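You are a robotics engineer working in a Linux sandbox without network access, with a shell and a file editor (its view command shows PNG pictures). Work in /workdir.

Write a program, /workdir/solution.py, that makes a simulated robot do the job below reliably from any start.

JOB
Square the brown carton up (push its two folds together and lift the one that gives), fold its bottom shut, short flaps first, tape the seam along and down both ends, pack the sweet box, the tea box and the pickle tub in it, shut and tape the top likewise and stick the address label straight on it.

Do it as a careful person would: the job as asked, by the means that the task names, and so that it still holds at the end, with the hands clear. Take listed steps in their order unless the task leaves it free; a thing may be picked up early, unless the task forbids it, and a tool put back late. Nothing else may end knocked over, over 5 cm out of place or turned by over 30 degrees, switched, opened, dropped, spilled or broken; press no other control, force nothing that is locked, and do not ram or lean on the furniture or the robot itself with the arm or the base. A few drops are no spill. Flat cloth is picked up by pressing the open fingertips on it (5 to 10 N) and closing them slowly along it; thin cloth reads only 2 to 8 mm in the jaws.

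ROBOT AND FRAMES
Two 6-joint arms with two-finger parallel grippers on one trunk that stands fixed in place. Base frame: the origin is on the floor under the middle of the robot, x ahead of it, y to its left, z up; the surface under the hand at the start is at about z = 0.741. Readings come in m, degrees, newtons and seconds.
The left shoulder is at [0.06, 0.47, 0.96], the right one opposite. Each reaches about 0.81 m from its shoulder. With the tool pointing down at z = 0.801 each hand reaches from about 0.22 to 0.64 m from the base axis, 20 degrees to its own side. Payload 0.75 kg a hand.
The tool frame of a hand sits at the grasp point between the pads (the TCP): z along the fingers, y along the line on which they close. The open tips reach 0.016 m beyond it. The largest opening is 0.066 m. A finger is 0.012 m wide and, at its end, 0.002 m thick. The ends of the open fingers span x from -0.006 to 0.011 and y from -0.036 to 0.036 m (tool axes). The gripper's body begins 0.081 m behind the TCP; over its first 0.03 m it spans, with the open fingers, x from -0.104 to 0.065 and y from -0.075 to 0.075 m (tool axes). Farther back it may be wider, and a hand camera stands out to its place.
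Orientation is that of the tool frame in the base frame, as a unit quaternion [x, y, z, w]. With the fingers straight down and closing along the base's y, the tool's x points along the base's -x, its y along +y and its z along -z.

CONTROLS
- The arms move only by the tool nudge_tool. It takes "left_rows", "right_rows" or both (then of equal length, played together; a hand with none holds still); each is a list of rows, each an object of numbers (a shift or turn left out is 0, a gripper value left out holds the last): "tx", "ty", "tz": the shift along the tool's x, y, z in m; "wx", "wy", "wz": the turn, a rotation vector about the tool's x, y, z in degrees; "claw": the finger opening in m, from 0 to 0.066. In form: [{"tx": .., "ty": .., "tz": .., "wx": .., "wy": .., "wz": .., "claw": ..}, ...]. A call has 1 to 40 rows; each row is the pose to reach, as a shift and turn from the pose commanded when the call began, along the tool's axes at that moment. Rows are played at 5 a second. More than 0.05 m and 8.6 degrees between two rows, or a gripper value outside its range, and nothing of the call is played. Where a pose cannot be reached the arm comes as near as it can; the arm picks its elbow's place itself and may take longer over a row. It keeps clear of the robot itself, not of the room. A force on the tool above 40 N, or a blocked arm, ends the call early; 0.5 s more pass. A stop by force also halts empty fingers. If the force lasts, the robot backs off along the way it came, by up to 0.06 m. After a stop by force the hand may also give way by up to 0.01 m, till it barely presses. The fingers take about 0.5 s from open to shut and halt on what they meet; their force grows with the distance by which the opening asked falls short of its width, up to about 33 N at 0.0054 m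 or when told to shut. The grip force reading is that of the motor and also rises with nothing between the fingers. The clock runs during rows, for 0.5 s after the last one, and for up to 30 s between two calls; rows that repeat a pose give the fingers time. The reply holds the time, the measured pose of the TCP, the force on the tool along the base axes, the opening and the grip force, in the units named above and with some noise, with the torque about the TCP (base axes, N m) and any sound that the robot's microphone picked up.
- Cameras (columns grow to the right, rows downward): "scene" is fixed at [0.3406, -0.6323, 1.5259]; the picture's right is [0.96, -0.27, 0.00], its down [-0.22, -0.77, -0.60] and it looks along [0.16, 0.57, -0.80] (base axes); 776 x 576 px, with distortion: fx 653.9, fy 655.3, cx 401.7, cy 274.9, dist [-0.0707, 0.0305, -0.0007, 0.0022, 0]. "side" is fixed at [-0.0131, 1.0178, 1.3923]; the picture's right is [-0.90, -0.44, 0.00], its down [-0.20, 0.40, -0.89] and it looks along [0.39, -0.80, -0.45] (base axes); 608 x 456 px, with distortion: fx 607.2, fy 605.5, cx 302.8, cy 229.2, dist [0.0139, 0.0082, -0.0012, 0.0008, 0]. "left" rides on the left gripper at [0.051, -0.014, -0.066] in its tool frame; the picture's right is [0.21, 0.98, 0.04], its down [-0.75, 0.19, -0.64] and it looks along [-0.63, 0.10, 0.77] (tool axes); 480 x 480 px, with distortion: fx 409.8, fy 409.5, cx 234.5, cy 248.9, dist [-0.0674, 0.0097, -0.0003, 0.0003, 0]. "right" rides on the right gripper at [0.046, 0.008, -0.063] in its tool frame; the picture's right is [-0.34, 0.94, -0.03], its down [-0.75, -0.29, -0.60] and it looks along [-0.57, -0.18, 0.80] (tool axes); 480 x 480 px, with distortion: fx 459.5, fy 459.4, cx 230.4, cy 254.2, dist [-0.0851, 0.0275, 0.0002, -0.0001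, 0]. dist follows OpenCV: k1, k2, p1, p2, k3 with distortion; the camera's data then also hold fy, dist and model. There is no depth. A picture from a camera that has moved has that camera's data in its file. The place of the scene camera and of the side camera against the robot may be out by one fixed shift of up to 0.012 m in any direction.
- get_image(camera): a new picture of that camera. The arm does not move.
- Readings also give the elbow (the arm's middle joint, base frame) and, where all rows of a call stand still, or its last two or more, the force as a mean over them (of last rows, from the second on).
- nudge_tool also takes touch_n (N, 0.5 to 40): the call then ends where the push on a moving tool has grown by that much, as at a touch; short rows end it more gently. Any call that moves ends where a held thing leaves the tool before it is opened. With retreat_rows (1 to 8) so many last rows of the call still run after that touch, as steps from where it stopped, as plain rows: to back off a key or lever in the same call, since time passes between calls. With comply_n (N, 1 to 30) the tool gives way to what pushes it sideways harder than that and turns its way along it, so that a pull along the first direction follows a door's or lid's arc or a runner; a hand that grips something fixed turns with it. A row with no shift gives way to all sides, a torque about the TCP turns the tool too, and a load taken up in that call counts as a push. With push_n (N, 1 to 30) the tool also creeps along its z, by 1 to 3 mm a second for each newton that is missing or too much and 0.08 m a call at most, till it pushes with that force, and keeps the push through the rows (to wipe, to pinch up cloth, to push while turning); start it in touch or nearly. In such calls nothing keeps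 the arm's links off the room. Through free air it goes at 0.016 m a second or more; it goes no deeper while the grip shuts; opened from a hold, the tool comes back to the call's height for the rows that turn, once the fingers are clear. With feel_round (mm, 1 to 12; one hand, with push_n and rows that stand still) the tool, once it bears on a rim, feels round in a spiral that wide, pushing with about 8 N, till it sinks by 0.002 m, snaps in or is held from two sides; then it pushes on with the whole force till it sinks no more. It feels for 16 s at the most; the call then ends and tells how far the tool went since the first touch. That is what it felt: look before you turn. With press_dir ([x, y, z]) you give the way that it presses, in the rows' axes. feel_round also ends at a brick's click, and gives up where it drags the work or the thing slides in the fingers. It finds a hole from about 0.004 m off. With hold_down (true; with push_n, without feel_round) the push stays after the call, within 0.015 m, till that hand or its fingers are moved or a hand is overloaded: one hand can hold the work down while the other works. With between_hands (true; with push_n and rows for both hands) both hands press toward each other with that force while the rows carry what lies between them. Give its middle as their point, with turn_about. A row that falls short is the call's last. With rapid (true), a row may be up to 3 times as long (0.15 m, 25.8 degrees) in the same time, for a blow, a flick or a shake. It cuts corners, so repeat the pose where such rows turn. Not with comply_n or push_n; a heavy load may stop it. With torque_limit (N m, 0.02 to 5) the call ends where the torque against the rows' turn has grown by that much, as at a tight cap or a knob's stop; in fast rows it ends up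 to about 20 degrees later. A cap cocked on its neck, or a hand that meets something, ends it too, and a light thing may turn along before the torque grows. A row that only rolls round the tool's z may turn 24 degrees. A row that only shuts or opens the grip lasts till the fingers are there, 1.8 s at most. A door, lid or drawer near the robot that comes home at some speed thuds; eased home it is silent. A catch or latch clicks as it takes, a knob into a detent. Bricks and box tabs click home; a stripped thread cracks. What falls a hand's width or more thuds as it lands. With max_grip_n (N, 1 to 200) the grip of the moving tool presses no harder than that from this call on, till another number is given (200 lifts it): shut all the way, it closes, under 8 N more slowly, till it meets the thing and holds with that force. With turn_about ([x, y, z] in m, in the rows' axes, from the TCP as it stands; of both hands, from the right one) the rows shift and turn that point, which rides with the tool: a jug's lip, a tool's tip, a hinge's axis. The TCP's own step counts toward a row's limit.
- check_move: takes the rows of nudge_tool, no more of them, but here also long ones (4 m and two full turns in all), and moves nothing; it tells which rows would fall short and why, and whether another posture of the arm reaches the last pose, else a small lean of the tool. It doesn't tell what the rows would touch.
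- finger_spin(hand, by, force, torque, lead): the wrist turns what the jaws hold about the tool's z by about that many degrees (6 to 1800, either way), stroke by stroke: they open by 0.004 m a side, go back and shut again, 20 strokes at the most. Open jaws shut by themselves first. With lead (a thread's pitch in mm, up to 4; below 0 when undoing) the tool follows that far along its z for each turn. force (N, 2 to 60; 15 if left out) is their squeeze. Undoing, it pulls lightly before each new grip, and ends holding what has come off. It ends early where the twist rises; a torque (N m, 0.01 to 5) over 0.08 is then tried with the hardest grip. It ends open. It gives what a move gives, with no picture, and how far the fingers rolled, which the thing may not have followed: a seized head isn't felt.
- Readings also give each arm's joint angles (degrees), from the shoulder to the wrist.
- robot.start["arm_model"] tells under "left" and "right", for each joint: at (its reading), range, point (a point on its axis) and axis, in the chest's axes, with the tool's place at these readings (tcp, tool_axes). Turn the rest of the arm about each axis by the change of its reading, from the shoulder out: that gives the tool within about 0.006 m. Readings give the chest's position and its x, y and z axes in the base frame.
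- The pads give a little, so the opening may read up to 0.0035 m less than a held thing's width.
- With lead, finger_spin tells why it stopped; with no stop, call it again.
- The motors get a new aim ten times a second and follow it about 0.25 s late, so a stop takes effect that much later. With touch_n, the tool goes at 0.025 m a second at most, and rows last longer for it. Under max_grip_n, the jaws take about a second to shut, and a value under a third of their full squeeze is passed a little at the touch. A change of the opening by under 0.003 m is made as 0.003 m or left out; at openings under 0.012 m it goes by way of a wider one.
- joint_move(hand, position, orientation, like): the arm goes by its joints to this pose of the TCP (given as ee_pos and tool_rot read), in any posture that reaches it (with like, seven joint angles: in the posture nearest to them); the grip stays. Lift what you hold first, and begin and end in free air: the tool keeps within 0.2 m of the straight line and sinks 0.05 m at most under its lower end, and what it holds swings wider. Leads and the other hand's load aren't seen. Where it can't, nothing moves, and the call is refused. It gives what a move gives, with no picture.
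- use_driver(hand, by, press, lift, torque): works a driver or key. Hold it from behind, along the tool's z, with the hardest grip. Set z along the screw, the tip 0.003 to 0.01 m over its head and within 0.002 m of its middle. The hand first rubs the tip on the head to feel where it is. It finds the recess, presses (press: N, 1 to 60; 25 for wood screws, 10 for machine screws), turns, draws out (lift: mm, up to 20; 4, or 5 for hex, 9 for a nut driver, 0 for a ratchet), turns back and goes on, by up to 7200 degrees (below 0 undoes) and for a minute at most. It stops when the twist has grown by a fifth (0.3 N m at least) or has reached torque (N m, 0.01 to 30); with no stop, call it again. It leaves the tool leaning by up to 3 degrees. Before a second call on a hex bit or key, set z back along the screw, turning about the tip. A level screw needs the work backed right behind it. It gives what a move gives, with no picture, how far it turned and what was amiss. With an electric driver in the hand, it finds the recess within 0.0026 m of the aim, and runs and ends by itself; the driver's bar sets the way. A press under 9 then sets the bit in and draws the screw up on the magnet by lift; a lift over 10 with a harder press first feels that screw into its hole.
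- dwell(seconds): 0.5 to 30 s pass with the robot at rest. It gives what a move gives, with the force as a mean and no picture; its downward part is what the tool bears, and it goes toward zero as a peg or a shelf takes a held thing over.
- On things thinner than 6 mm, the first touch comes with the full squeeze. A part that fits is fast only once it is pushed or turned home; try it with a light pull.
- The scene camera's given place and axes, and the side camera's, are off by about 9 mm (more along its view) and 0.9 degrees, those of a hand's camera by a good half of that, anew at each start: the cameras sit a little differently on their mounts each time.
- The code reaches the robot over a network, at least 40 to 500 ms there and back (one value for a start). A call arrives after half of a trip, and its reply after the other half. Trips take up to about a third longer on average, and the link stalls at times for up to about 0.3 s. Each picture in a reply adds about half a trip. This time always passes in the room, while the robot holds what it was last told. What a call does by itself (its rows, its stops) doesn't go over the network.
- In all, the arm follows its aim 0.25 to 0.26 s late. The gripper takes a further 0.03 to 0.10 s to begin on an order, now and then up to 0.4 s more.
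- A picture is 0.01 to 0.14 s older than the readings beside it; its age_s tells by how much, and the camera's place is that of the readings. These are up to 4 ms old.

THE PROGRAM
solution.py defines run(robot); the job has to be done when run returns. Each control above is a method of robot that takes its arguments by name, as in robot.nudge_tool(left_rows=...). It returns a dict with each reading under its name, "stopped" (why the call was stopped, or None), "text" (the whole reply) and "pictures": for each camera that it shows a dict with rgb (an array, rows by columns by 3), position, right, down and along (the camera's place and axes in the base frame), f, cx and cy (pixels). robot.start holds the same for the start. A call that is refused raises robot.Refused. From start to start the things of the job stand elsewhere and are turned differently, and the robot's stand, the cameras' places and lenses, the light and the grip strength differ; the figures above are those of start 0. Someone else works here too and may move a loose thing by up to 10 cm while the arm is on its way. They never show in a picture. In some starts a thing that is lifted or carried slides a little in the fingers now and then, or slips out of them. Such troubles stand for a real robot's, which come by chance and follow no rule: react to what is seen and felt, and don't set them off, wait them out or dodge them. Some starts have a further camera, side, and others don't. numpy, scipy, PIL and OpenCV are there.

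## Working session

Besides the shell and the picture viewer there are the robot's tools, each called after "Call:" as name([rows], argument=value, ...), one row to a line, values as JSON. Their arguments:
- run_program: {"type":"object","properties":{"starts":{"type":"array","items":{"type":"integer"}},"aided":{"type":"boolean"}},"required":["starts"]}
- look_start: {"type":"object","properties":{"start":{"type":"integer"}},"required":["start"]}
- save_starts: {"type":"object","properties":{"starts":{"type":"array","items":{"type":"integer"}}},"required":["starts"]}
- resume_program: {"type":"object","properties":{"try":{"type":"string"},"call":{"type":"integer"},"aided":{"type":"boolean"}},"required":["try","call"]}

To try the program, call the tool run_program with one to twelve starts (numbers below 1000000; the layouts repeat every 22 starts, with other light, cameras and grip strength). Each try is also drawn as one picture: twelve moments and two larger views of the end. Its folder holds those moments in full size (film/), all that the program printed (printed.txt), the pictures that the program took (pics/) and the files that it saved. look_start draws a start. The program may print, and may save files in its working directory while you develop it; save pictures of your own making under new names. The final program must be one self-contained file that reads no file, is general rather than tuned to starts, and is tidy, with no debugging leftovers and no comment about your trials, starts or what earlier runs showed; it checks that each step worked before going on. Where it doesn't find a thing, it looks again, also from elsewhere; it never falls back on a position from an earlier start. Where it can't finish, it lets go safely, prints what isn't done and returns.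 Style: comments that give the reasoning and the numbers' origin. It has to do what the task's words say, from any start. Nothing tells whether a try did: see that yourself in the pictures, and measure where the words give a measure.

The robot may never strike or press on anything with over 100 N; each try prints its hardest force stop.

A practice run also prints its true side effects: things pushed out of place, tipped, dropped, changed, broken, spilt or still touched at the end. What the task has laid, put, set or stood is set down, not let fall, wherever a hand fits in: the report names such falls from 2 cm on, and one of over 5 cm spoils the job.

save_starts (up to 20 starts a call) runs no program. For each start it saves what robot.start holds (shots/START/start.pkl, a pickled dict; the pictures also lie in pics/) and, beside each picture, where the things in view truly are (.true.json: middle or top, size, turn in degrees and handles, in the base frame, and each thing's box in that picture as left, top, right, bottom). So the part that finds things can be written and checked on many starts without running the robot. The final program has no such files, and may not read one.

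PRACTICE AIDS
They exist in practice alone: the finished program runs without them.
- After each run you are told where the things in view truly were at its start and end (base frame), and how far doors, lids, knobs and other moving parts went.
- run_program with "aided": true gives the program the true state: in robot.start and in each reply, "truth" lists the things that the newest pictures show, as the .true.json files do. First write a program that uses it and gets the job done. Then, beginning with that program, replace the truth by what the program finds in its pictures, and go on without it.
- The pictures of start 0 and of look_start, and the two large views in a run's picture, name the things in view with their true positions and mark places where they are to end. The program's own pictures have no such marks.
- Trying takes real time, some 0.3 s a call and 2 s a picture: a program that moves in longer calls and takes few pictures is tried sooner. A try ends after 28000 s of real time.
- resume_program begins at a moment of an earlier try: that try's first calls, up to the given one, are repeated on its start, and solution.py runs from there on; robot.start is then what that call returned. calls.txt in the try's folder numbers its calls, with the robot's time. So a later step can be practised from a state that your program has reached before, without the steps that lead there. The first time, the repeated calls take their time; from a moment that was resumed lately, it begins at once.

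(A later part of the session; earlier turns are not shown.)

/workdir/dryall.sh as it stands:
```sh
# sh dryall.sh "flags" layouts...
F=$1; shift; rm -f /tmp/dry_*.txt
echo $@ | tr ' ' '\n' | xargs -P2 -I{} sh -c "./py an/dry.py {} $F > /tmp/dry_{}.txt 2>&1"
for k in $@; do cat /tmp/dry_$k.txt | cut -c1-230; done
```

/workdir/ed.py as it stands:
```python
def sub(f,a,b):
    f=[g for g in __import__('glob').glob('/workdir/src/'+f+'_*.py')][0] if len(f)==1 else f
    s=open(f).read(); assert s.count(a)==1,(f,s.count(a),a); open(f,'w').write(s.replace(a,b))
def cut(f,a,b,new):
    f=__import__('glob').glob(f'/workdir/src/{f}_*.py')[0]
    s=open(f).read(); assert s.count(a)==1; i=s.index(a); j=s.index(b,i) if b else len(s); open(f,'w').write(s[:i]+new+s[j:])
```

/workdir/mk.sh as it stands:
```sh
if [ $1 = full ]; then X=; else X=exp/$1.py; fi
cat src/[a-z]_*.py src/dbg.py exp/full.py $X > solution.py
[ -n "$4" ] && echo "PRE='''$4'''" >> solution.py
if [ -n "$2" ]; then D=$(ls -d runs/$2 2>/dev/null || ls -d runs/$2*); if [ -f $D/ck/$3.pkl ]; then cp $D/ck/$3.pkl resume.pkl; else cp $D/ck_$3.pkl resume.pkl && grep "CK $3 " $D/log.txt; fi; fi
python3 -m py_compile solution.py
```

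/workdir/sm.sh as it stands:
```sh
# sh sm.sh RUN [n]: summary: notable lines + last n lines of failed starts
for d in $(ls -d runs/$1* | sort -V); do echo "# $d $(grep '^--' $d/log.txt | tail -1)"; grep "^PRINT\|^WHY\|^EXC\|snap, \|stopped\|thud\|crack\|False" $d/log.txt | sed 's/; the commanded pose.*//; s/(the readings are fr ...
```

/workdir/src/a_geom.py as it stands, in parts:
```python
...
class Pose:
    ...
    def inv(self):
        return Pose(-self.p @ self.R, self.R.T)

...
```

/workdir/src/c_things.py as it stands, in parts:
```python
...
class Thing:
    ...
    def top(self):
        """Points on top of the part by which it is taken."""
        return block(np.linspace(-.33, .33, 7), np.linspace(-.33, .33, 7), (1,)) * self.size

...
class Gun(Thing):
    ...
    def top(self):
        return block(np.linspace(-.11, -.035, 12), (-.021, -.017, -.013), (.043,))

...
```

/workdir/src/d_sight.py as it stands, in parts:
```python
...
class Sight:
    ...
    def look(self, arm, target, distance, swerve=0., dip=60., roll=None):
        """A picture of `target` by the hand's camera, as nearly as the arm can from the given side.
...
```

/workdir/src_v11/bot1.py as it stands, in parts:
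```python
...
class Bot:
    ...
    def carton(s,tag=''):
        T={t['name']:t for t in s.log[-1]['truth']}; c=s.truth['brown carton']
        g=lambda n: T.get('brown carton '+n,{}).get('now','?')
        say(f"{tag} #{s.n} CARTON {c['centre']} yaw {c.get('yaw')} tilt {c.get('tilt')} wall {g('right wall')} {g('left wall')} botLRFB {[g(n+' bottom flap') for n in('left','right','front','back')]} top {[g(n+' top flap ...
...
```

```bash
cd /workdir && cat > /tmp/e1.py <<'EOF'
from ed import sub, cut
sub('e', "thing.pose @ thing.top()) > .55", "thing.pose @ thing.top()) > .42")
sub('e', """        view = self.sight.look(self.body.left, good.pose @ good.middle, .3, 0, 84)
""", """        \"\"\"Whether the good is seen in the carton. The camera stands a little aside, since from straight above a lid may shine.\"\"\"
        lid, middle = self.carton.lid, good.pose @ good.middle
        view = self.sight.look(self.body.left, middle - np.copysign(.06, (lid.inv() @ middle)[0] + .02) * lid.R[:, 0], .3, 0, 84)
""")
EOF
./py /tmp/e1.py; time sh dryall.sh "" 0 1 3 4 5 6 9 10 12 13
```

```text
0 OK bottom [433,-60,-32] bend [433,-60,-65] flat [473,-160,-72] top [433,-40,-25] fill [393,20,-10] | t=864 n=391 cpu=51
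1 OK bottom [400,-60,-25] bend [400,-80,-65] flat [420,-166,-72] top [400,-40,-25] fill [360,-40,5] | t=822 n=367 cpu=33
3 OK bottom [400,-60,-25] bend [400,-60,-65] flat [420,-120,-72] top [400,-40,-25] fill [380,-20,5] | t=864 n=389 cpu=42
4 OK bottom [440,-80,-32] bend [460,-60,-65] flat [500,-160,-72] top [460,-40,-32] fill [400,20,-2] | t=891 n=405 cpu=80
5 OK bottom [408,-60,-25] bend [428,-60,-65] flat [468,-120,-72] top [428,-40,-25] fill [388,0,-3] | t=835 n=375 cpu=45
6 OK bottom [400,-60,-25] bend [400,-60,-65] flat [550,-219,-73] top [400,-40,-25] fill [380,20,-18] | t=874 n=397 cpu=35
9 OK bottom [454,-100,-32] bend [454,-60,-65] flat [512,-184,-87] top [454,-40,-32] fill [414,40,-2] | t=853 n=384 cpu=62
10 OK bottom [467,-80,-32] bend [467,-60,-65] flat [466,-194,-70] top [467,-40,-32] fill [427,40,-2] | t=875 n=401 cpu=75
12 OK bottom [443,-80,-32] bend [443,-60,-65] flat [503,-140,-72] top [463,-40,-32] fill [403,20,-2] | t=890 n=405 cpu=40
13 OK bottom [441,-80,-32] bend [461,-60,-65] flat [501,-160,-72] top [461,-40,-32] fill [401,20,-2] | t=861 n=389 cpu=67
real	4m59.869s
user	8m51.447s
sys	0m0.516s
```

```bash
cd /workdir && sh dryall.sh "" 14 15 16 17 18 19 21 7 && rm -f resume.pkl && sh mk.sh full && cat exp/full.py
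```

```text
14 OK bottom [400,-60,-25] bend [400,-60,-65] flat [440,-120,-72] top [400,-40,-25] fill [380,-20,5] | t=868 n=392 cpu=37
15 OK bottom [400,-60,-25] bend [380,-100,-65] flat [420,-160,-57] top [400,-40,-25] fill [360,-20,-10] | t=893 n=405 cpu=65
16 OK bottom [400,-60,-25] bend [400,-80,-65] flat [440,-160,-72] top [400,-40,-25] fill [360,-40,5] | t=909 n=416 cpu=32
17 OK bottom [392,-60,-25] bend [412,-60,-65] flat [452,-120,-72] top [412,-40,-25] fill [372,-20,-3] | t=870 n=393 cpu=31
18 OK bottom [400,-60,-25] bend [380,-60,-65] flat [400,-40,-57] top [400,-40,-25] fill [380,-20,5] | t=867 n=391 cpu=47
19 OK bottom [422,-60,-32] bend [422,-60,-65] flat [462,-140,-72] top [422,-40,-25] fill [382,0,-3] | t=868 n=392 cpu=44
21 OK bottom [431,-60,-32] bend [411,-80,-65] flat [451,-140,-87] top [431,-40,-25] fill [391,0,-10] | t=909 n=416 cpu=59
7 OK bottom [400,-60,-25] bend [380,-120,-72] flat [420,-180,-72] top [400,-80,-25] fill [340,-60,-3] | t=946 n=436 cpu=66

MAKE=Job
STOP=None; PRE=''
def truth_carton(T):
    T={n[13:]:t for n,t in T.items() if n.startswith('brown carton')}; N=('front','right','back','left')
    w=next((90+f*(T[f'{n} wall']['now']-90) for n,f in(('left',1),('right',1),('back',-1)) if f'{n} wall' in T),None)
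    if w is None: return None
    c=Carton(Pose(),w); A=[];B=[]
    for k,n in enumerate(N):
        t=T.get(n+' wall' if k else '')
        if t: A.append(c.wall(k).p); B.append(t['centre'])
        for e,en in((-1,'bottom'),(1,'top')):
            t=T.get(f'{n} {en} flap'); c.flaps[k,e]=t['now'] if t else np.nan
            if t: A.append(c.flap_box(k,e).pose.p); B.append(t['centre'])
    A,B=np.array(A),np.array(B); R=Rotation.align_vectors(B-B.mean(0),A-A.mean(0))[0].as_matrix()
    c.pose=Pose(B.mean(0)-R@A.mean(0),R); return c
def merged(views):
    T={}
    for v in views: T.update(v.truth)
    return T
_picture=Sight.picture
def picture(self,arm=None):
    v=_picture(self,arm); v.n=SPY.n; v.truth=dict(SPY.now); return v
Sight.picture=picture
def gauge(): return getattr(JOB,'G',Pose())
_track=Bench.track
def track(self,views,shift=.015,corners=None,flaps=None):
    last=self.carton; t0=time.time(); c=_track(self,views,shift,corners,flaps); t=truth_carton(merged(views))
    os.makedirs('tr',exist_ok=True); pickle.dump(([v.n for v in views],[(v.rgb,v.told,v.q,v.arm and v.arm.hand,v.focal,v.centre,v.dist,v.pose,v.robot) for v in views],last,(shift,corners,flaps),t,gauge(),c),open(f'tr/{SPY.n}.pkl','wb'))
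    s=f'track #{SPY.n} v{len(views)} {time.time()-t0:.0f}s share {self.share:.2f}'
    if c: s+=f' moved {I((c.middle-last.middle)*1e3)} {wrap(azimuth(c.pose.R[:,0])-azimuth(last.pose.R[:,0]),180):.0f} corner {c.corner:.0f} flaps {I([c.flaps[k] for k in flaps or {}])}'
    if t:
        e=c or last; e=e.at(gauge()@e.pose); up=abs(e.pose.R[2,1])>.5
        s+=f' | ERR {I((e.middle-t.middle)*1e3)} {wrap(azimuth(e.pose.R[:,0])-azimuth(t.pose.R[:,0]),180):.1f} true corner {t.corner:.0f} tilt {np.degrees(np.arccos(min(1,abs(t.pose.R[2,1 if up else 2])))):.0f} flaps '+str([round(t.flaps[t.facing(-e.wall(k[0]).R[:,2])],0) for k in flaps or {}]).replace('.0','').replace(' ','')
    say(s); return c
Bench.track=track
def report(tag,thing,views,ok):
    t=merged(views).get({'tape gun':'red tape gun'}.get(thing.name,thing.name)); s=f'{tag} #{SPY.n} {thing.name} {ok}'
    if t and ok and hasattr(JOB,'G'):
        p=gauge()@thing.pose; s+=f' ERR {I((p.p-t["centre"])[:2]*1e3)} {wrap(azimuth(p.R[:,0])-t["yaw"]-90*(thing.name=="address label"),thing.period):.0f}'
        if norm((p.p-t["centre"])[:2])<.004 and (thing.period<90 or abs(wrap(azimuth(p.R[:,0])-t["yaw"]-90*(thing.name=="address label"),thing.period))<3): return ok
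    if hasattr(JOB,'G') or not ok: say(s)
    return ok
_spot=Bench.spot; Bench.spot=lambda s,thing,views,bar=0:_spot(s,thing,views,1) if bar else report('spot',thing,views,_spot(s,thing,views))
_confirm=Bench.confirm; Bench.confirm=lambda s,thing,view:report('confirm',thing,[view],_confirm(s,thing,view))
def main(job):
    steps=job.steps()+[('tidying up',job.tidy_up)]; exec(PRE,globals(),dict(job=job,body=job.body,bench=job.bench,left=job.left,right=job.right))
    for k in range(getattr(job,'k',0),STOP or len(steps)):
        job.k=k; checkpoint(job,f's{k}'); say('--',steps[k][0])
        if not job.accomplish(*steps[k]): say('EXC gave up'); break
        if k==0:
            t=truth_carton(SPY.T)
            if t: job.G=t.pose@job.bench.carton.pose.inv(); say('gauge',I((job.G@job.bench.carton.middle-job.bench.carton.middle)*1e3),round(azimuth(job.G.R[:,0]),1))
            class V: truth=SPY.T
            for g in(*job.bench.goods,job.bench.gun,job.bench.label): report('survey',g,[V],True)
        if k==1: job.plan.swept=[]; say(' '.join(f'{n} {I([*s.p[:2]*1e3,azimuth(s.R[:,0])])}' for n,s in vars(job.plan).items() if isinstance(s,Pose)))
_taped=Bench.taped
def taped(s):
    s.contrast=[]; ok=_taped(s); say('taped',SPY.n,ok,*[' '.join(I(np.nan_to_num(v,nan=-9)*10).replace('-90','_') for v in f)+' |' for f in s.contrast]); return ok
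Bench.taped=taped
def print(*a):
    import traceback,sys; e=sys.exc_info(); more=''
    if e[1]: tb=traceback.extract_tb(e[2]); more='| '+'>'.join(x.name for x in tb[1:] if x.name in Job.__dict__)+' '+str([x.line[:70] for x in tb if x.name in Job.__dict__][-1:])+('' if isinstance(e[1],Failed) else ' BUG '+repr(e[1])+tb[-1].line)
    say('PRINT',SPY.n,re.sub(r'; the commanded pose.*|\(the readings are from after the stop\)','',' '.join(map(str,a)))[:170],more)
Carton.facing=lambda s,d:(min(range(4),key=lambda k:s.wall(k).R[:,2]@d),s.upper)
Job.label_manner=None; Job.aside=0
_share=Sight.share
def share(s,view,colour,points):
    v=_share(s,view,colour,points); say('share',SPY.n,colour,round(v,2),view.sees(points).sum(),len(points),'False' if v<.6 else ''); return v
Sight.share=share
_packed=Bench.packed
def packed(s,good):
    v=_packed(s,good); say('packed',SPY.n,good.name,v); return v
Bench.packed=packed
```

Call:
run_program(starts=[42,37,46,27,33,26,35,25], aided=true)

```text
start 42: the program ran to its end; ended at 1005 s after 583 calls; force stops 0; side effects: none; picture: runs/073_start42/film.png
truly, at the start (base frame, m): brown carton middle [0.361, -0.283, 0.733], turned -121.0 degrees; sweet box middle [0.32, -0.027, 0.748], turned 55.0 degrees; brown carton inside top [0.323, -0.26, 0.809], turned -121.0 degrees; tea box middle [0.398, -0.07, 0.75], turned -12.0 degrees; pickle tub middle [0.434, 0.127, 0.751], turned -97.0 degrees; address label middle [0.55, -0.024, 0.806], turned -84.0 degrees; brown carton left wall middle [0.376, -0.257, 0.739], turned to 2.0 degrees (shut 90.0, open 0.0); brown carton left bottom flap middle [0.304, -0.213, 0.739], turned to 0.0 degrees (shut 90.0, open 0.0); brown carton left top flap middle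 [0.449, -0.301, 0.739], turned to 0.0 degrees (shut 90.0, open 0.0); brown carton front bottom flap middle [0.285, -0.237, 0.733], turned to 0.0 degrees (shut 90.0, open 0.0); brown carton front top flap middle [0.437, -0.329, 0.733], turned to 0.0 degrees (shut 90.0, open 0.0); brown carton back wall middle [0.283, -0.411, 0.742], turned to 178.0 degrees (shut 90.0, open 0.0); brown carton back bottom flap middle [0.207, -0.365, 0.742], turned to 0.0 degrees (shut 90.0, open 0.0); brown carton back top flap middle [0.359, -0.457, 0.742], turned to 0.0 degrees (shut 90.0, open 0.0); brown carton right wall middle [0.268, -0.437, 0.735], turned to 2.0 degrees (shut 90.0, open 0.0); label feeder middle [0.575, -0.021, 0.768], turned -84.0 degrees
truly, at the end (base frame, m): brown carton middle [0.361, -0.214, 0.783], turned 154.0 degrees; sweet box middle [0.446, -0.188, 0.755], turned 68.0 degrees; brown carton inside top [0.395, -0.145, 0.739], turned 154.0 degrees; tea box middle [0.32, -0.141, 0.757], turned -118.0 degrees; pickle tub middle [0.375, -0.188, 0.754], turned -62.0 degrees; address label middle [0.409, -0.117, 0.836], turned -114.0 degrees; brown carton front top flap middle [0.378, -0.18, 0.834], turned to 90.2 degrees (shut 90.0, open 0.0)
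truly, parts that move: brown carton left wall turns from 90 (shut) to 0 (open) degrees: 2 at the start, 2 to 135 on the way, 89.1 at the end; brown carton left bottom flap turns from 90 (shut) to 0 (open) degrees: 0 at the start, 0 to 116.2 on the way, 89.7 at the end; brown carton left top flap turns from 90 (shut) to 0 (open) degrees: 0 at the start, -1.6 to 104.8 on the way, 90 at the end; brown carton front bottom flap turns from 90 (shut) to 0 (open) degrees: 0 at the start, -3.4 to 90.4 on the way, 90 at the end; brown carton front top flap turns from 90 (shut) to 0 (open) degrees: 0 at the start, -86.1 to 90.4 on the way, 90.2 at the end; brown carton back wall turns from 90 (shut) to 0 (open) degrees: 178 at the start, 45 to 178 on the way, 90.9 at the end; brown carton back bottom flap turns from 90 (shut) to 0 (open) degrees: 0 at the start, -31.4 to 90.7 on the way, 90 at the end; brown carton back top flap turns from 90 (shut) to 0 (open) degrees: 0 at the start, -87.9 to 91.1 on the way, 90.3 at the end

start 37: the program ran to its end; ended at 1229 s after 609 calls; force stops 0; side effects: none; picture: runs/073_start37/film.png
truly, at the start (base frame, m): brown carton middle [0.351, -0.146, 0.735], turned -84.0 degrees; sweet box middle [0.375, 0.042, 0.752], turned -143.0 degrees; brown carton inside top [0.307, -0.15, 0.811], turned -84.0 degrees; tea box middle [0.327, 0.159, 0.754], turned -35.0 degrees; pickle tub middle [0.533, 0.236, 0.754], turned 150.0 degrees; address label middle [0.486, 0.125, 0.808], turned -105.0 degrees; brown carton left wall middle [0.348, -0.116, 0.741], turned to 2.0 degrees (shut 90.0, open 0.0); brown carton back wall middle [0.367, -0.295, 0.744], turned to 178.0 degrees (shut 90.0, open 0.0); brown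 carton left top flap middle [0.433, -0.107, 0.741], turned to 0.0 degrees (shut 90.0, open 0.0); brown carton front top flap middle [0.44, -0.136, 0.735], turned to 0.0 degrees (shut 90.0, open 0.0); brown carton back top flap middle [0.455, -0.286, 0.744], turned to 0.0 degrees (shut 90.0, open 0.0); brown carton left bottom flap middle [0.264, -0.124, 0.741], turned to 0.0 degrees (shut 90.0, open 0.0); brown carton front bottom flap middle [0.263, -0.155, 0.735], turned to 0.0 degrees (shut 90.0, open 0.0); brown carton back bottom flap middle [0.278, -0.304, 0.744], turned to 0.0 degrees (shut 90.0, open 0.0); label feeder middle [0.511, 0.119, 0.77], turned -105.0 degrees; red tape gun middle [0.432, -0.483, 0.762], turned 13.0 degrees
truly, at the end (base frame, m): brown carton middle [0.355, -0.112, 0.785], turned 155.0 degrees; sweet box middle [0.445, -0.086, 0.759], turned 70.0 degrees; tea box middle [0.311, -0.022, 0.761], turned 63.0 degrees; pickle tub middle [0.368, -0.076, 0.757], turned 119.0 degrees; address label middle [0.401, -0.014, 0.838], turned -114.0 degrees; red tape gun middle [0.443, -0.482, 0.762], turned 22.0 degrees
truly, parts that move: brown carton left wall turns from 90 (shut) to 0 (open) degrees: 2 at the start, 2 to 135 on the way, 88.4 at the end; brown carton back wall turns from 90 (shut) to 0 (open) degrees: 178 at the start, 45 to 178 on the way, 91.6 at the end; brown carton left top flap turns from 90 (shut) to 0 (open) degrees: 0 at the start, -1.4 to 105.7 on the way, 90 at the end; brown carton front top flap turns from 90 (shut) to 0 (open) degrees: 0 at the start, -86.7 to 90.4 on the way, 90.2 at the end; brown carton back top flap turns from 90 (shut) to 0 (open) degrees: 0 at the start, -88.8 to 90.4 on the way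, 90.3 at the end; brown carton left bottom flap turns from 90 (shut) to 0 (open) degrees: 0 at the start, 0 to 116.4 on the way, 89.7 at the end; brown carton front bottom flap turns from 90 (shut) to 0 (open) degrees: 0 at the start, -1 to 90.4 on the way, 90 at the end; brown carton back bottom flap turns from 90 (shut) to 0 (open) degrees: 0 at the start, -23.7 to 90.8 on the way, 90 at the end

start 46: the program ran to its end; ended at 615 s after 284 calls; force stops 0; side effects: none; picture: runs/073_start46/film.png
truly, at the start (base frame, m): brown carton middle [0.401, -0.193, 0.748], turned -75.0 degrees; sweet box middle [0.331, -0.009, 0.765], turned 146.0 degrees; brown carton inside top [0.358, -0.204, 0.824], turned -75.0 degrees; tea box middle [0.418, 0.049, 0.767], turned -93.0 degrees; pickle tub middle [0.377, 0.201, 0.766], turned 176.0 degrees; address label middle [0.532, 0.028, 0.821], turned -98.0 degrees; brown carton back wall middle [0.439, -0.338, 0.757], turned to 178.0 degrees (shut 90.0, open 0.0); brown carton back bottom flap middle [0.353, -0.36, 0.757], turned to 0.0 degrees (shut 90.0, open 0.0); brown carton left wall middle [0.394, -0.164, 0.754], turned to 2.0 degrees (shut 90.0, open 0.0); brown carton right wall middle [0.447, -0.367, 0.75], turned to 2.0 degrees (shut 90.0, open 0.0); brown carton front bottom flap middle [0.315, -0.215, 0.748], turned to 0.0 degrees (shut 90.0, open 0.0); brown carton left bottom flap middle [0.311, -0.185, 0.754], turned to 0.0 degrees (shut 90.0, open 0.0); brown carton right bottom flap middle [0.365, -0.388, 0.75], turned to -0.0 degrees (shut 90.0, open 0.0); brown carton back top flap middle [0.525, -0.315, 0.757], turned to 0.0 degrees (shut 90.0, open 0.0); brown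 carton front top flap middle [0.487, -0.17, 0.748], turned to 0.0 degrees (shut 90.0, open 0.0); brown carton left top flap middle [0.476, -0.142, 0.754], turned to 0.0 degrees (shut 90.0, open 0.0)
truly, at the end (base frame, m): brown carton middle [0.327, -0.016, 0.828], turned -41.0 degrees; sweet box middle [0.508, 0.196, 0.765], turned 149.0 degrees; brown carton inside top [0.376, 0.036, 0.774], turned -41.0 degrees; tea box middle [0.597, 0.282, 0.767], turned -19.0 degrees; pickle tub middle [0.377, 0.201, 0.766], turned 176.0 degrees; address label middle [0.534, 0.032, 0.821], turned -100.0 degrees; roti cloth middle [0.431, 0.421, 0.765], its own corners [[0.432, 0.465, 0.747], [0.464, 0.404, 0.747], [0.376, 0.346, 0.749], [0.386, 0.463, 0.777]], 17% lying open
truly, parts that move: brown carton back wall turns from 90 (shut) to 0 (open) degrees: 178 at the start, 120.1 to 178 on the way, 166.9 at the end; brown carton back bottom flap turns from 90 (shut) to 0 (open) degrees: 0 at the start, -25 to 0 on the way, -16 at the end; brown carton left wall turns from 90 (shut) to 0 (open) degrees: 2 at the start, 2 to 59.9 on the way, 13.1 at the end; brown carton right wall turns from 90 (shut) to 0 (open) degrees: 2 at the start, 2 to 59.9 on the way, 13.1 at the end; brown carton front bottom flap turns from 90 (shut) to 0 (open) degrees: 0 at the start, 0 to 0.8 on the way, 0.8 at the end; brown carton left bottom flap turns from 90 (shut) to 0 (open) degrees: 0 at the start, -0.3 to 0.1 on the way, 0.1 at the end; brown carton right bottom flap turns from 90 (shut) to 0 (open) degrees: -0 at the start, -0 to 1.1 on the way, 0.9 at the end; brown carton back top flap turns from 90 (shut) to 0 (open) degrees: 0 at the start, -1.8 to 0.5 on the way, 0.5 at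 the end

start 27: the program ran to its end; ended at 947 s after 558 calls; force stops 0; side effects: none; picture: runs/073_start27/film.png
truly, at the start (base frame, m): brown carton middle [0.46, -0.073, 0.741], turned -63.0 degrees; sweet box middle [0.355, 0.15, 0.758], turned 68.0 degrees; brown carton inside top [0.42, -0.093, 0.818], turned -63.0 degrees; tea box middle [0.459, 0.303, 0.76], turned 101.0 degrees; pickle tub middle [0.37, 0.286, 0.76], turned 48.0 degrees; address label middle [0.635, 0.131, 0.815], turned -61.0 degrees; brown carton left bottom flap middle [0.371, -0.085, 0.748], turned to 0.0 degrees (shut 90.0, open 0.0); brown carton front bottom flap middle [0.381, -0.113, 0.741], turned to 0.0 degrees (shut 90.0, open 0.0); brown carton left wall middle [0.446, -0.046, 0.748], turned to 2.0 degrees (shut 90.0, open 0.0); brown carton back bottom flap middle [0.45, -0.247, 0.75], turned to 0.0 degrees (shut 90.0, open 0.0); brown carton left top flap middle [0.522, -0.007, 0.748], turned to 0.0 degrees (shut 90.0, open 0.0); brown carton back wall middle [0.529, -0.206, 0.75], turned to 178.0 degrees (shut 90.0, open 0.0); brown carton front top flap middle [0.539, -0.032, 0.741], turned to 0.0 degrees (shut 90.0, open 0.0); brown carton right bottom flap middle [0.467, -0.272, 0.744], turned to -0.0 degrees (shut 90.0, open 0.0); brown carton right wall middle [0.542, -0.233, 0.744], turned to 2.0 degrees (shut 90.0, open 0.0); brown carton back top flap middle [0.608, -0.165, 0.75], turned to 0.0 degrees (shut 90.0, open 0.0)
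truly, at the end (base frame, m): brown carton middle [0.39, -0.106, 0.792], turned 156.0 degrees; sweet box middle [0.475, -0.079, 0.765], turned 71.0 degrees; brown carton inside top [0.421, -0.036, 0.747], turned 156.0 degrees; tea box middle [0.348, -0.022, 0.768], turned 66.0 degrees; pickle tub middle [0.405, -0.069, 0.763], turned 128.0 degrees; address label middle [0.435, -0.01, 0.844], turned -113.0 degrees
truly, parts that move: brown carton left bottom flap turns from 90 (shut) to 0 (open) degrees: 0 at the start, 0 to 116.4 on the way, 89.7 at the end; brown carton front bottom flap turns from 90 (shut) to 0 (open) degrees: 0 at the start, -1.2 to 90.4 on the way, 90 at the end; brown carton left wall turns from 90 (shut) to 0 (open) degrees: 2 at the start, 2 to 135 on the way, 89 at the end; brown carton back bottom flap turns from 90 (shut) to 0 (open) degrees: 0 at the start, -24.1 to 90.9 on the way, 90 at the end; brown carton left top flap turns from 90 (shut) to 0 (open) degrees: 0 at the start, -1.4 to 108.8 on the way, 90 at the end; brown carton back wall turns from 90 (shut) to 0 (open) degrees: 178 at the start, 45 to 178 on the way, 91 at the end; brown carton front top flap turns from 90 (shut) to 0 (open) degrees: 0 at the start, -88.8 to 90.4 on the way, 90.2 at the end; brown carton right bottom flap turns from 90 (shut) to 0 (open) degrees: -0 at the start, -0 to 102.2 on the way, 89.7 at the end

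start 33: the program ran to its end; ended at 1860 s after 1296 calls; force stops 0; side effects: none; picture: runs/073_start33/film.png
truly, at the start (base frame, m): brown carton middle [0.301, -0.249, 0.745], turned -80.0 degrees; sweet box middle [0.328, 0.031, 0.76], turned -95.0 degrees; brown carton inside top [0.258, -0.256, 0.821], turned -80.0 degrees; tea box middle [0.39, -0.083, 0.762], turned -127.0 degrees; pickle tub middle [0.402, 0.139, 0.764], turned 158.0 degrees; address label middle [0.588, -0.056, 0.818], turned -94.0 degrees; brown carton right top flap middle [0.416, -0.412, 0.747], turned to -0.0 degrees (shut 90.0, open 0.0); brown carton back top flap middle [0.414, -0.381, 0.754], turned to 0.0 degrees (shut 90.0, open 0.0); brown carton back wall middle [0.327, -0.396, 0.754], turned to 178.0 degrees (shut 90.0, open 0.0); red tape gun middle [0.311, -0.605, 0.772], turned -43.0 degrees; brown carton back bottom flap middle [0.239, -0.411, 0.754], turned to 0.0 degrees (shut 90.0, open 0.0); leaflet middle [0.679, -0.404, 0.876], turned -109.0 degrees; brown carton front top flap middle [0.389, -0.234, 0.745], turned to 0.0 degrees (shut 90.0, open 0.0); brown carton left top flap middle [0.38, -0.205, 0.751], turned to 0.0 degrees (shut 90.0, open 0.0); brown carton left wall middle [0.296, -0.219, 0.751], turned to 2.0 degrees (shut 90.0, open 0.0); brown carton front bottom flap middle [0.214, -0.263, 0.745], turned to 0.0 degrees (shut 90.0, open 0.0)
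truly, at the end (base frame, m): brown carton middle [0.397, -0.189, 0.869], turned 4.0 degrees; sweet box middle [0.609, 0.18, 0.76], turned -27.0 degrees; brown carton inside top [0.392, -0.112, 0.914], turned 4.0 degrees; tea box middle [0.483, 0.207, 0.762], turned -32.0 degrees; pickle tub middle [0.402, 0.139, 0.764], turned 158.0 degrees; address label middle [0.588, -0.056, 0.818], turned -94.0 degrees; brown carton front bottom flap middle [0.395, -0.163, 0.948], turned to 42.6 degrees (shut 90.0, open 0.0); brown carton left bottom flap middle [0.325, -0.117, 0.917], turned to 87.9 degrees (shut 90.0, open 0.0); brown carton left wall middle [0.287, -0.119, 0.869], turned to 88.4 degrees (shut 90.0, open 0.0)
truly, parts that move: brown carton right top flap turns from 90 (shut) to 0 (open) degrees: -0 at the start, -0 to 3.2 on the way, 1.2 at the end; brown carton back top flap turns from 90 (shut) to 0 (open) degrees: 0 at the start, -1.1 to 18.8 on the way, 8.8 at the end; brown carton back wall turns from 90 (shut) to 0 (open) degrees: 178 at the start, 45 to 178 on the way, 91.6 at the end; brown carton back bottom flap turns from 90 (shut) to 0 (open) degrees: 0 at the start, -13.3 to 90.6 on the way, 52.5 at the end; brown carton front top flap turns from 90 (shut) to 0 (open) degrees: 0 at the start, -3.2 to 2 on the way, 0.7 at the end; brown carton left top flap turns from 90 (shut) to 0 (open) degrees: 0 at the start, -1.4 to 0 on the way, -1.2 at the end; brown carton left wall turns from 90 (shut) to 0 (open) degrees: 2 at the start, 2 to 135 on the way, 88.4 at the end; brown carton front bottom flap turns from 90 (shut) to 0 (open) degrees: 0 at the start, -0.9 to 90.4 on the way, 42.6 at the end

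start 26: the program ran to its end; ended at 1081 s after 600 calls; force stops 0; side effects: none; picture: runs/073_start26/film.png
truly, at the start (base frame, m): brown carton middle [0.538, -0.137, 0.746], turned -122.0 degrees; sweet box middle [0.375, 0.117, 0.762], turned -48.0 degrees; brown carton inside top [0.5, -0.113, 0.823], turned -122.0 degrees; tea box middle [0.613, 0.035, 0.764], turned 155.0 degrees; pickle tub middle [0.493, 0.08, 0.766], turned 138.0 degrees; address label middle [0.533, 0.231, 0.82], turned -112.0 degrees; brown carton back bottom flap middle [0.383, -0.217, 0.755], turned to 0.0 degrees (shut 90.0, open 0.0); brown carton right bottom flap middle [0.37, -0.245, 0.749], turned to -0.0 degrees (shut 90.0, open 0.0); brown carton back wall middle [0.458, -0.264, 0.755], turned to 178.0 degrees (shut 90.0, open 0.0); brown carton right wall middle [0.442, -0.29, 0.749], turned to 2.0 degrees (shut 90.0, open 0.0); brown carton front bottom flap middle [0.462, -0.09, 0.746], turned to 0.0 degrees (shut 90.0, open 0.0); brown carton left bottom flap middle [0.482, -0.066, 0.753], turned to 0.0 degrees (shut 90.0, open 0.0); brown carton left wall middle [0.554, -0.111, 0.753], turned to 2.0 degrees (shut 90.0, open 0.0); brown carton back top flap middle [0.534, -0.311, 0.755], turned to 0.0 degrees (shut 90.0, open 0.0); brown carton right top flap middle [0.514, -0.335, 0.749], turned to -0.0 degrees (shut 90.0, open 0.0); brown carton front top flap middle [0.613, -0.184, 0.746], turned to 0.0 degrees (shut 90.0, open 0.0)
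truly, at the end (base frame, m): sweet box middle [0.492, -0.087, 0.769], turned -122.0 degrees; brown carton inside top [0.447, -0.044, 0.752], turned 147.0 degrees; tea box middle [0.37, -0.023, 0.771], turned 59.0 degrees; pickle tub middle [0.429, -0.064, 0.769], turned 166.0 degrees; address label middle [0.464, -0.02, 0.849], turned -122.0 degrees
truly, parts that move: brown carton back bottom flap turns from 90 (shut) to 0 (open) degrees: 0 at the start, -25 to 90.6 on the way, 90 at the end; brown carton right bottom flap turns from 90 (shut) to 0 (open) degrees: -0 at the start, -0 to 103.4 on the way, 89.7 at the end; brown carton back wall turns from 90 (shut) to 0 (open) degrees: 178 at the start, 45 to 178 on the way, 91.6 at the end; brown carton right wall turns from 90 (shut) to 0 (open) degrees: 2 at the start, 2 to 135 on the way, 88.4 at the end; brown carton front bottom flap turns from 90 (shut) to 0 (open) degrees: 0 at the start, -0.3 to 90.4 on the way, 90 at the end; brown carton left bottom flap turns from 90 (shut) to 0 (open) degrees: 0 at the start, -0.1 to 117 on the way, 89.7 at the end; brown carton left wall turns from 90 (shut) to 0 (open) degrees: 2 at the start, 2 to 135 on the way, 88.4 at the end; brown carton back top flap turns from 90 (shut) to 0 (open) degrees: 0 at the start, -88.9 to 90.6 on the way, 90.3 at the end

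start 35: the program ran to its end; ended at 979 s after 594 calls; force stops 0; side effects: none; picture: runs/073_start35/film.png
truly, at the start (base frame, m): brown carton middle [0.505, -0.108, 0.742], turned -94.0 degrees; sweet box middle [0.43, 0.238, 0.759], turned 173.0 degrees; brown carton inside top [0.461, -0.105, 0.819], turned -94.0 degrees; tea box middle [0.557, 0.237, 0.761], turned 132.0 degrees; pickle tub middle [0.412, 0.088, 0.762], turned -8.0 degrees; address label middle [0.638, 0.138, 0.816], turned -94.0 degrees; brown carton left bottom flap middle [0.423, -0.072, 0.749], turned to 0.0 degrees (shut 90.0, open 0.0); brown carton front bottom flap middle [0.416, -0.102, 0.742], turned to 0.0 degrees (shut 90.0, open 0.0); brown carton back bottom flap middle [0.406, -0.251, 0.751], turned to 0.0 degrees (shut 90.0, open 0.0); brown carton right bottom flap middle [0.407, -0.282, 0.745], turned to -0.0 degrees (shut 90.0, open 0.0); brown carton left wall middle [0.507, -0.078, 0.749], turned to 2.0 degrees (shut 90.0, open 0.0); brown carton back wall middle [0.494, -0.258, 0.751], turned to 178.0 degrees (shut 90.0, open 0.0); brown carton right wall middle [0.492, -0.288, 0.745], turned to 2.0 degrees (shut 90.0, open 0.0); brown carton left top flap middle [0.592, -0.084, 0.749], turned to 0.0 degrees (shut 90.0, open 0.0)
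truly, at the end (base frame, m): brown carton middle [0.418, -0.125, 0.793], turned 157.0 degrees; sweet box middle [0.505, -0.1, 0.766], turned -110.0 degrees; brown carton inside top [0.448, -0.055, 0.748], turned 157.0 degrees; tea box middle [0.368, -0.052, 0.768], turned 70.0 degrees; pickle tub middle [0.434, -0.09, 0.765], turned 21.0 degrees; address label middle [0.462, -0.025, 0.845], turned -113.0 degrees
truly, parts that move: brown carton left bottom flap turns from 90 (shut) to 0 (open) degrees: 0 at the start, 0 to 116.2 on the way, 89.7 at the end; brown carton front bottom flap turns from 90 (shut) to 0 (open) degrees: 0 at the start, -1 to 90.4 on the way, 90 at the end; brown carton back bottom flap turns from 90 (shut) to 0 (open) degrees: 0 at the start, -18.8 to 90.7 on the way, 90 at the end; brown carton right bottom flap turns from 90 (shut) to 0 (open) degrees: -0 at the start, -0.1 to 102.5 on the way, 89.7 at the end; brown carton left wall turns from 90 (shut) to 0 (open) degrees: 2 at the start, 2 to 135 on the way, 87.9 at the end; brown carton back wall turns from 90 (shut) to 0 (open) degrees: 178 at the start, 45 to 178 on the way, 92.1 at the end; brown carton right wall turns from 90 (shut) to 0 (open) degrees: 2 at the start, 2 to 135 on the way, 87.9 at the end; brown carton left top flap turns from 90 (shut) to 0 (open) degrees: 0 at the start, -1.5 to 108.9 on the way, 90 at the end

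start 25: the program ran to its end; ended at 995 s after 600 calls; force stops 0; side effects: none; picture: runs/073_start25/film.png
truly, at the start (base frame, m): brown carton middle [0.405, -0.103, 0.749], turned -92.0 degrees; sweet box middle [0.532, 0.273, 0.765], turned 119.0 degrees; brown carton inside top [0.36, -0.101, 0.825], turned -92.0 degrees; tea box middle [0.41, 0.282, 0.767], turned 162.0 degrees; pickle tub middle [0.332, 0.08, 0.769], turned -4.0 degrees; address label middle [0.646, 0.107, 0.822], turned -111.0 degrees; brown carton left bottom flap middle [0.321, -0.069, 0.755], turned to 0.0 degrees (shut 90.0, open 0.0); brown carton front bottom flap middle [0.316, -0.099, 0.749], turned to 0.0 degrees (shut 90.0, open 0.0); brown carton left wall middle [0.406, -0.072, 0.755], turned to 2.0 degrees (shut 90.0, open 0.0); brown carton back bottom flap middle [0.31, -0.249, 0.758], turned to 0.0 degrees (shut 90.0, open 0.0); brown carton back wall middle [0.399, -0.252, 0.758], turned to 178.0 degrees (shut 90.0, open 0.0); brown carton right bottom flap middle [0.313, -0.279, 0.751], turned to -0.0 degrees (shut 90.0, open 0.0); brown carton right wall middle [0.397, -0.283, 0.751], turned to 2.0 degrees (shut 90.0, open 0.0); brown carton left top flap middle [0.491, -0.076, 0.755], turned to 0.0 degrees (shut 90.0, open 0.0); brown carton front top flap middle [0.493, -0.106, 0.749], turned to 0.0 degrees (shut 90.0, open 0.0); brown carton back top flap middle [0.487, -0.256, 0.758], turned to 0.0 degrees (shut 90.0, open 0.0)
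truly, at the end (base frame, m): brown carton middle [0.365, -0.114, 0.799], turned 156.0 degrees; sweet box middle [0.457, -0.082, 0.772], turned 68.0 degrees; brown carton inside top [0.396, -0.043, 0.755], turned 156.0 degrees; tea box middle [0.321, -0.038, 0.774], turned 68.0 degrees; pickle tub middle [0.384, -0.075, 0.772], turned 37.0 degrees; address label middle [0.409, -0.016, 0.852], turned -113.0 degrees; red tape gun middle [0.435, -0.453, 0.776], turned 28.0 degrees
truly, parts that move: brown carton left bottom flap turns from 90 (shut) to 0 (open) degrees: 0 at the start, 0 to 116.4 on the way, 89.7 at the end; brown carton front bottom flap turns from 90 (shut) to 0 (open) degrees: 0 at the start, -1 to 90.4 on the way, 90 at the end; brown carton left wall turns from 90 (shut) to 0 (open) degrees: 2 at the start, 2 to 135 on the way, 88.9 at the end; brown carton back bottom flap turns from 90 (shut) to 0 (open) degrees: 0 at the start, -22.2 to 90.9 on the way, 90 at the end; brown carton back wall turns from 90 (shut) to 0 (open) degrees: 178 at the start, 45 to 178 on the way, 91.1 at the end; brown carton right bottom flap turns from 90 (shut) to 0 (open) degrees: -0 at the start, -0 to 102.4 on the way, 89.7 at the end; brown carton right wall turns from 90 (shut) to 0 (open) degrees: 2 at the start, 2 to 135 on the way, 88.9 at the end; brown carton left top flap turns from 90 (shut) to 0 (open) degrees: 0 at the start, -1.5 to 107.5 on the way, 90 at the end
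```

```bash
cd /workdir; sh sm.sh 073 260 | cut -c1-260 | head -90
```

```text
# runs/073_start25 -- tidying up
TEXT 517 ['heard: snap, rip']
TEXT 530 ['heard: snap, rip']
# runs/073_start26 -- tidying up
TEXT 516 ['heard: snap, rip']
TEXT 528 ['heard: rip, snap, rip']
# runs/073_start27 -- tidying up
TEXT 480 ['heard: snap, rip']
TEXT 492 ['heard: rip, snap, rip']
# runs/073_start33 -- taping the bottom
spot #57 address label False
PRINT 307 the tape is not cut | end_strip ["raise Failed('the tape is not cut')"]
taped 334 False [0,0,0,0,0,0,0,0,1,1,0,1,0] [3,-1,-1,0,0,0,0,0,0,0,0,0,0] [_,_,0,0,1,0,0,0,0,1,1,0,0] [_,_,6,0,0,0,1,0,0,0,0,0,-2] |
confirm #338 tape gun False
PRINT 377 the tape is not cut | end_strip ["raise Failed('the tape is not cut')"]
taped 418 False [1,0,0,0,0,1,0,1,0,1,0,1,0] [4,-1,-1,0,0,0,0,0,0,0,0,0,0] [_,_,0,1,1,0,0,1,0,0,1,0,0] [_,_,6,0,0,0,0,0,0,0,0,0,0] |
confirm #422 tape gun False
taped 482 False [1,0,-1,0,0,0,1,3,1,0,0,0,0] [4,-1,-1,0,0,0,0,0,0,0,0,0,0] [_,_,_,_,1,0,0,0,0,1,0,0,0] [_,_,_,_,7,0,0,0,0,0,0,0,-1] |
confirm #486 tape gun False
TEXT 501 ['stopped in row 6 (right hand): the held thing left the tool
PRINT 501 the tape gun slipped out of the hand; trying again | lay_strip>take_gun ['body.move(right, over, step=.015)']
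PRINT 545 the tape is not cut | end_strip ["raise Failed('the tape is not cut')"]
taped 579 False [1,1,0,0,0,0,1,2,0,0,0,0,0] [0,-3,0,0,0,0,0,0,0,0,0,0,0] [_,_,_,0,0,0,0,0,0,1,0,0,0] [_,_,_,0,0,0,0,0,0,0,0,0,0] |
PRINT 579 Trouble with taping the bottom: the tape does not cover the seam and both ends | tape ["raise Failed('the tape does not cover the seam and both ends')"]
confirm #606 tape gun False
spot #611 tape gun False
PRINT 648 the tape is not cut | end_strip ["raise Failed('the tape is not cut')"]
taped 688 False [0,0,1,0,0,0,0,-5,-1,-1,-1,0,-1] [0,0,0,0,0,0,0,10,13,6,7,6,6] [_,_,_,0,0,0,0,0,0,0,0,0,0] [_,_,_,0,0,0,0,0,0,0,0,0,0] |
confirm #695 tape gun False
WHY the right arm finds no room for its move
WHY right opt8 f1 reach 0/23 p=[582,-118,1037] q=None
PRINT 713 the right arm finds no room for its move |  ['_, far, near = body.begin(taping(lid, self.bench.gun), .02, alone=True']
taped 745 False [0,0,0,0,1,0,0,-2,2,0,-1,0,-1] [0,0,0,0,0,0,0,10,11,7,7,6,5] [_,_,0,0,0,0,0,0,0,0,0,0,0] [_,_,0,0,0,0,0,0,0,0,0,0,0] |
confirm #749 tape gun False
WHY the right arm finds no room for its move
WHY right opt8 f1 reach 0/23 p=[584,-118,1036] q=None
PRINT 767 the right arm finds no room for its move |  ['_, far, near = body.begin(taping(lid, self.bench.gun), .02, alone=True']
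taped 799 False [0,1,0,0,0,0,0,-2,0,0,-1,0,-1] [0,0,0,0,0,0,0,9,13,7,7,6,6] [_,_,0,0,0,0,0,0,0,0,0,0,0] [_,_,0,0,0,0,0,0,0,0,0,0,0] |
WHY the right arm finds no room for its move
WHY right opt8 f1 reach 0/23 p=[583,-117,1036] q=None
PRINT 814 the right arm finds no room for its move |  ['_, far, near = body.begin(taping(lid, self.bench.gun), .02, alone=True']
taped 846 False [0,0,0,0,0,0,0,-5,0,0,-1,-1,0] [0,0,0,0,0,0,0,11,11,7,7,7,5] [_,_,0,0,0,0,0,0,0,0,0,0,0] [_,_,0,0,0,0,0,0,0,0,0,0,0] |
PRINT 846 Trouble with taping the bottom: the tape does not cover the seam and both ends | tape ["raise Failed('the tape does not cover the seam and both ends')"]
share 868 red 0.58 30 36 False
WHY the right arm finds no room for its move
WHY right opt8 f1 reach 0/23 p=[581,-115,1037] q=None
PRINT 876 the right arm finds no room for its move |  ['_, far, near = body.begin(taping(lid, self.bench.gun), .02, alone=True']
taped 908 False [0,0,1,0,0,0,0,-3,1,0,0,-1,-1] [0,0,0,0,0,0,0,10,11,6,7,6,5] [_,_,0,0,0,0,0,0,0,0,0,0,0] [_,_,0,0,0,0,0,0,0,0,0,0,0] |
confirm #915 tape gun False
WHY the right arm finds no room for its move
WHY right opt8 f1 reach 0/23 p=[582,-116,1037] q=None
PRINT 933 the right arm finds no room for its move |  ['_, far, near = body.begin(taping(lid, self.bench.gun), .02, alone=True']
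taped 965 False [0,0,0,0,1,0,0,-2,0,-1,-1,0,-1] [0,0,0,0,0,0,0,10,10,6,7,6,6] [_,_,0,0,0,0,0,0,0,0,0,0,0] [_,_,0,0,0,0,0,0,0,0,0,0,0] |
confirm #969 tape gun False
WHY the right arm finds no room for its move
WHY right opt8 f1 reach 0/23 p=[582,-117,1037] q=None
PRINT 987 the right arm finds no room for its move |  ['_, far, near = body.begin(taping(lid, self.bench.gun), .02, alone=True']
taped 1019 False [1,0,0,0,1,0,0,0,0,-1,-1,-1,-1] [0,0,0,0,0,0,0,12,11,7,7,7,6] [_,_,0,0,0,0,0,0,0,0,0,0,0] [_,_,0,0,0,0,0,0,0,0,0,0,0] |
share 1026 red 0.58 30 36 False
WHY the right arm finds no room for its move
WHY right opt8 f1 reach 0/23 p=[581,-116,1036] q=None
PRINT 1034 the right arm finds no room for its move |  ['_, far, near = body.begin(taping(lid, self.bench.gun), .02, alone=True']
taped 1066 False [1,0,0,0,0,1,0,-2,-1,-1,-1,0,0] [0,0,0,0,0,0,0,11,10,7,6,6,5] [_,_,0,0,0,0,0,0,0,0,0,0,0] [_,_,0,0,0,0,0,0,0,0,0,0,0] |
PRINT 1066 Trouble with taping the bottom: the tape does not cover the seam and both ends | tape ["raise Failed('the tape does not cover the seam and both ends')"]
confirm #1079 tape gun False
WHY the right arm finds no room for its move
WHY right opt8 f1 reach 0/23 p=[580,-115,1037] q=None
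PRINT 1097 the right arm finds no room for its move |  ['_, far, near = body.begin(taping(lid, self.bench.gun), .02, alone=True']
taped 1129 False [0,0,0,0,0,0,0,-2,0,-1,0,0,0] [0,0,0,0,0,0,0,10,8,7,6,6,5] [_,_,0,0,0,0,0,0,0,0,0,0,0] [_,_,0,0,0,0,0,0,0,0,0,0,0] |
confirm #1133 tape gun False
WHY the right arm finds no room for its move
WHY right opt8 f1 reach 0/23 p=[582,-115,1036] q=None
PRINT 1151 the right arm finds no room for its move |  ['_, far, near = body.begin(taping(lid, self.bench.gun), .02, alone=True']
taped 1183 False [1,1,1,0,0,0,0,-3,0,0,0,0,0] [0,0,0,0,0,0,0,10,8,7,6,6,5] [_,_,0,0,0,0,0,0,0,0,0,0,0] [_,_,0,0,0,0,0,0,0,0,0,0,0] |
confirm #1187 tape gun False
WHY the right arm finds no room for its move
WHY right opt8 f1 reach 0/23 p=[582,-115,1037] q=None
PRINT 1205 the right arm finds no room for its move |  ['_, far, near = body.begin(taping(lid, self.bench.gun), .02, alone=True']
taped 1237 False [0,0,0,1,0,0,0,-3,1,0,0,-1,-1] [0,0,0,0,0,0,0,11,7,7,7,6,5] [_,_,0,0,0,0,0,0,0,0,0,0,0] [_,_,0,0,0,0,0,0,0,0,0,0,0] |
confirm #1241 tape gun False
WHY the right arm finds no room for its move
WHY right opt8 f1 reach 0/23 p=[582,-114,1036] q=None
PRINT 1261 the right arm finds no room for its move |  ['_, far, near = body.begin(taping(lid, self.bench.gun), .02, alone=True']
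taped 1293 False [1,0,0,0,0,0,0,-3,0,0,-1,0,-1] [0,0,0,0,0,0,0,10,7,7,7,7,5] [_,_,0,0,0,0,0,0,0,0,0,0,0] [_,_,0,0,0,0,0,0,0,0,0,0,0] |
PRINT 1293 Trouble with taping the bottom: the tape does not cover the seam and both ends | tape ["raise Failed('the tape does not cover the seam and both ends')"]
EXC gave up
# runs/073_start35 -- tidying up
confirm #369 tea box False
TEXT 508 ['heard: rip, snap, rip']
TEXT 521 ['heard: snap, rip']
```

```bash
cd /workdir && sh sm.sh 073_start37 200; sh sm.sh 073_start42 200;  grep -v "^CK\|^CALL" runs/073_start46/log.txt | grep "^--\|^PRINT\|^WHY\|track\|bottom\|TEXT" | cut -c1-220 | head -50
```

```text
# runs/073_start37 -- tidying up
TEXT 524 ['heard: snap, rip']
TEXT 536 ['heard: rip, snap, rip']
# runs/073_start42 -- tidying up
TEXT 500 ['heard: snap, rip']
TEXT 512 ['heard: rip, snap, rip']
-- finding the things
-- planning where to work
bottom [380,-100,-25] bend [360,-60,-58] flat [420,-272,-76] top [380,-100,-25] fill [340,-60,5]
-- making room
-- opening the carton
track #122 v3 1s share 0.84 moved [1,-2,0] -1 corner 2 flaps [] | ERR [0,0,0] -0.1 true corner 2 tilt 0 flaps []
track #142 v3 1s share 0.84 moved [2,-5,0] -2 corner 2 flaps [] | ERR [0,0,0] 0.0 true corner 2 tilt 0 flaps []
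track #162 v3 1s share 0.71 moved [1,6,20] 0 corner 18 flaps [] | ERR [0,0,0] 0.0 true corner 18 tilt 0 flaps []
-- squaring it up
TEXT 168 ['stopped in row 16 (right hand): the arm was blocked; the commanded pose is now the measured one']
PRINT 168 Trouble with squaring it up: a move was stopped: stopped in row 16 (right hand): the arm was blocked | square ['body.move(right, way[3:8], rest=3)']
TEXT 170 ['heard: thud']
track #182 v3 1s share 0.60 moved [1,13,-12] 6 corner 8 flaps [] | ERR [0,0,1] 0.1 true corner 8 tilt 0 flaps []
track #202 v3 1s share 0.62 moved [-3,6,21] -1 corner 18 flaps [] | ERR [0,0,1] 0.1 true corner 18 tilt 0 flaps []
PRINT 207 Trouble with squaring it up: the flap is not in the jaws | square>grip_flap ["raise Failed('the flap is not in the jaws')"]
track #221 v3 1s share 0.63 moved [23,16,-2] 5 corner 17 flaps [] | ERR [0,0,1] 0.2 true corner 17 tilt 0 flaps []
TEXT 232 ['stopped in row 19 (right hand): the held thing left the tool; the commanded pose is now the measured one']
track #244 v2 1s share 0.15 | ERR [-27,-1,57] -48.8 true corner 13 tilt 67 flaps []
track #248 v2 12s share 0.13 | ERR [-27,-1,57] -48.8 true corner 13 tilt 67 flaps []
track #252 v2 12s share 0.19 | ERR [-27,-1,57] -48.8 true corner 13 tilt 67 flaps []
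PRINT 252 Trouble with squaring it up: the carton is not to be seen as it should be | square>bend ['tube = bench.watch([left], .03, corners=(12, 92))']
track #266 v3 5s share 0.15 | ERR [-27,-1,57] -48.9 true corner 13 tilt 67 flaps [1,-16,1,0]
track #274 v3 43s share 0.13 | ERR [-27,-1,57] -48.8 true corner 13 tilt 67 flaps [1,nan,1,0]
track #281 v3 42s share 0.19 | ERR [-27,-1,57] -48.7 true corner 13 tilt 67 flaps [1,nan,nan,0]
PRINT 281 Trouble with squaring it up: the carton is not to be seen as it should be | look_again ['bench.watch(arms, .03, corners=(90, 90) if carton.upper == TOP else (1']
```

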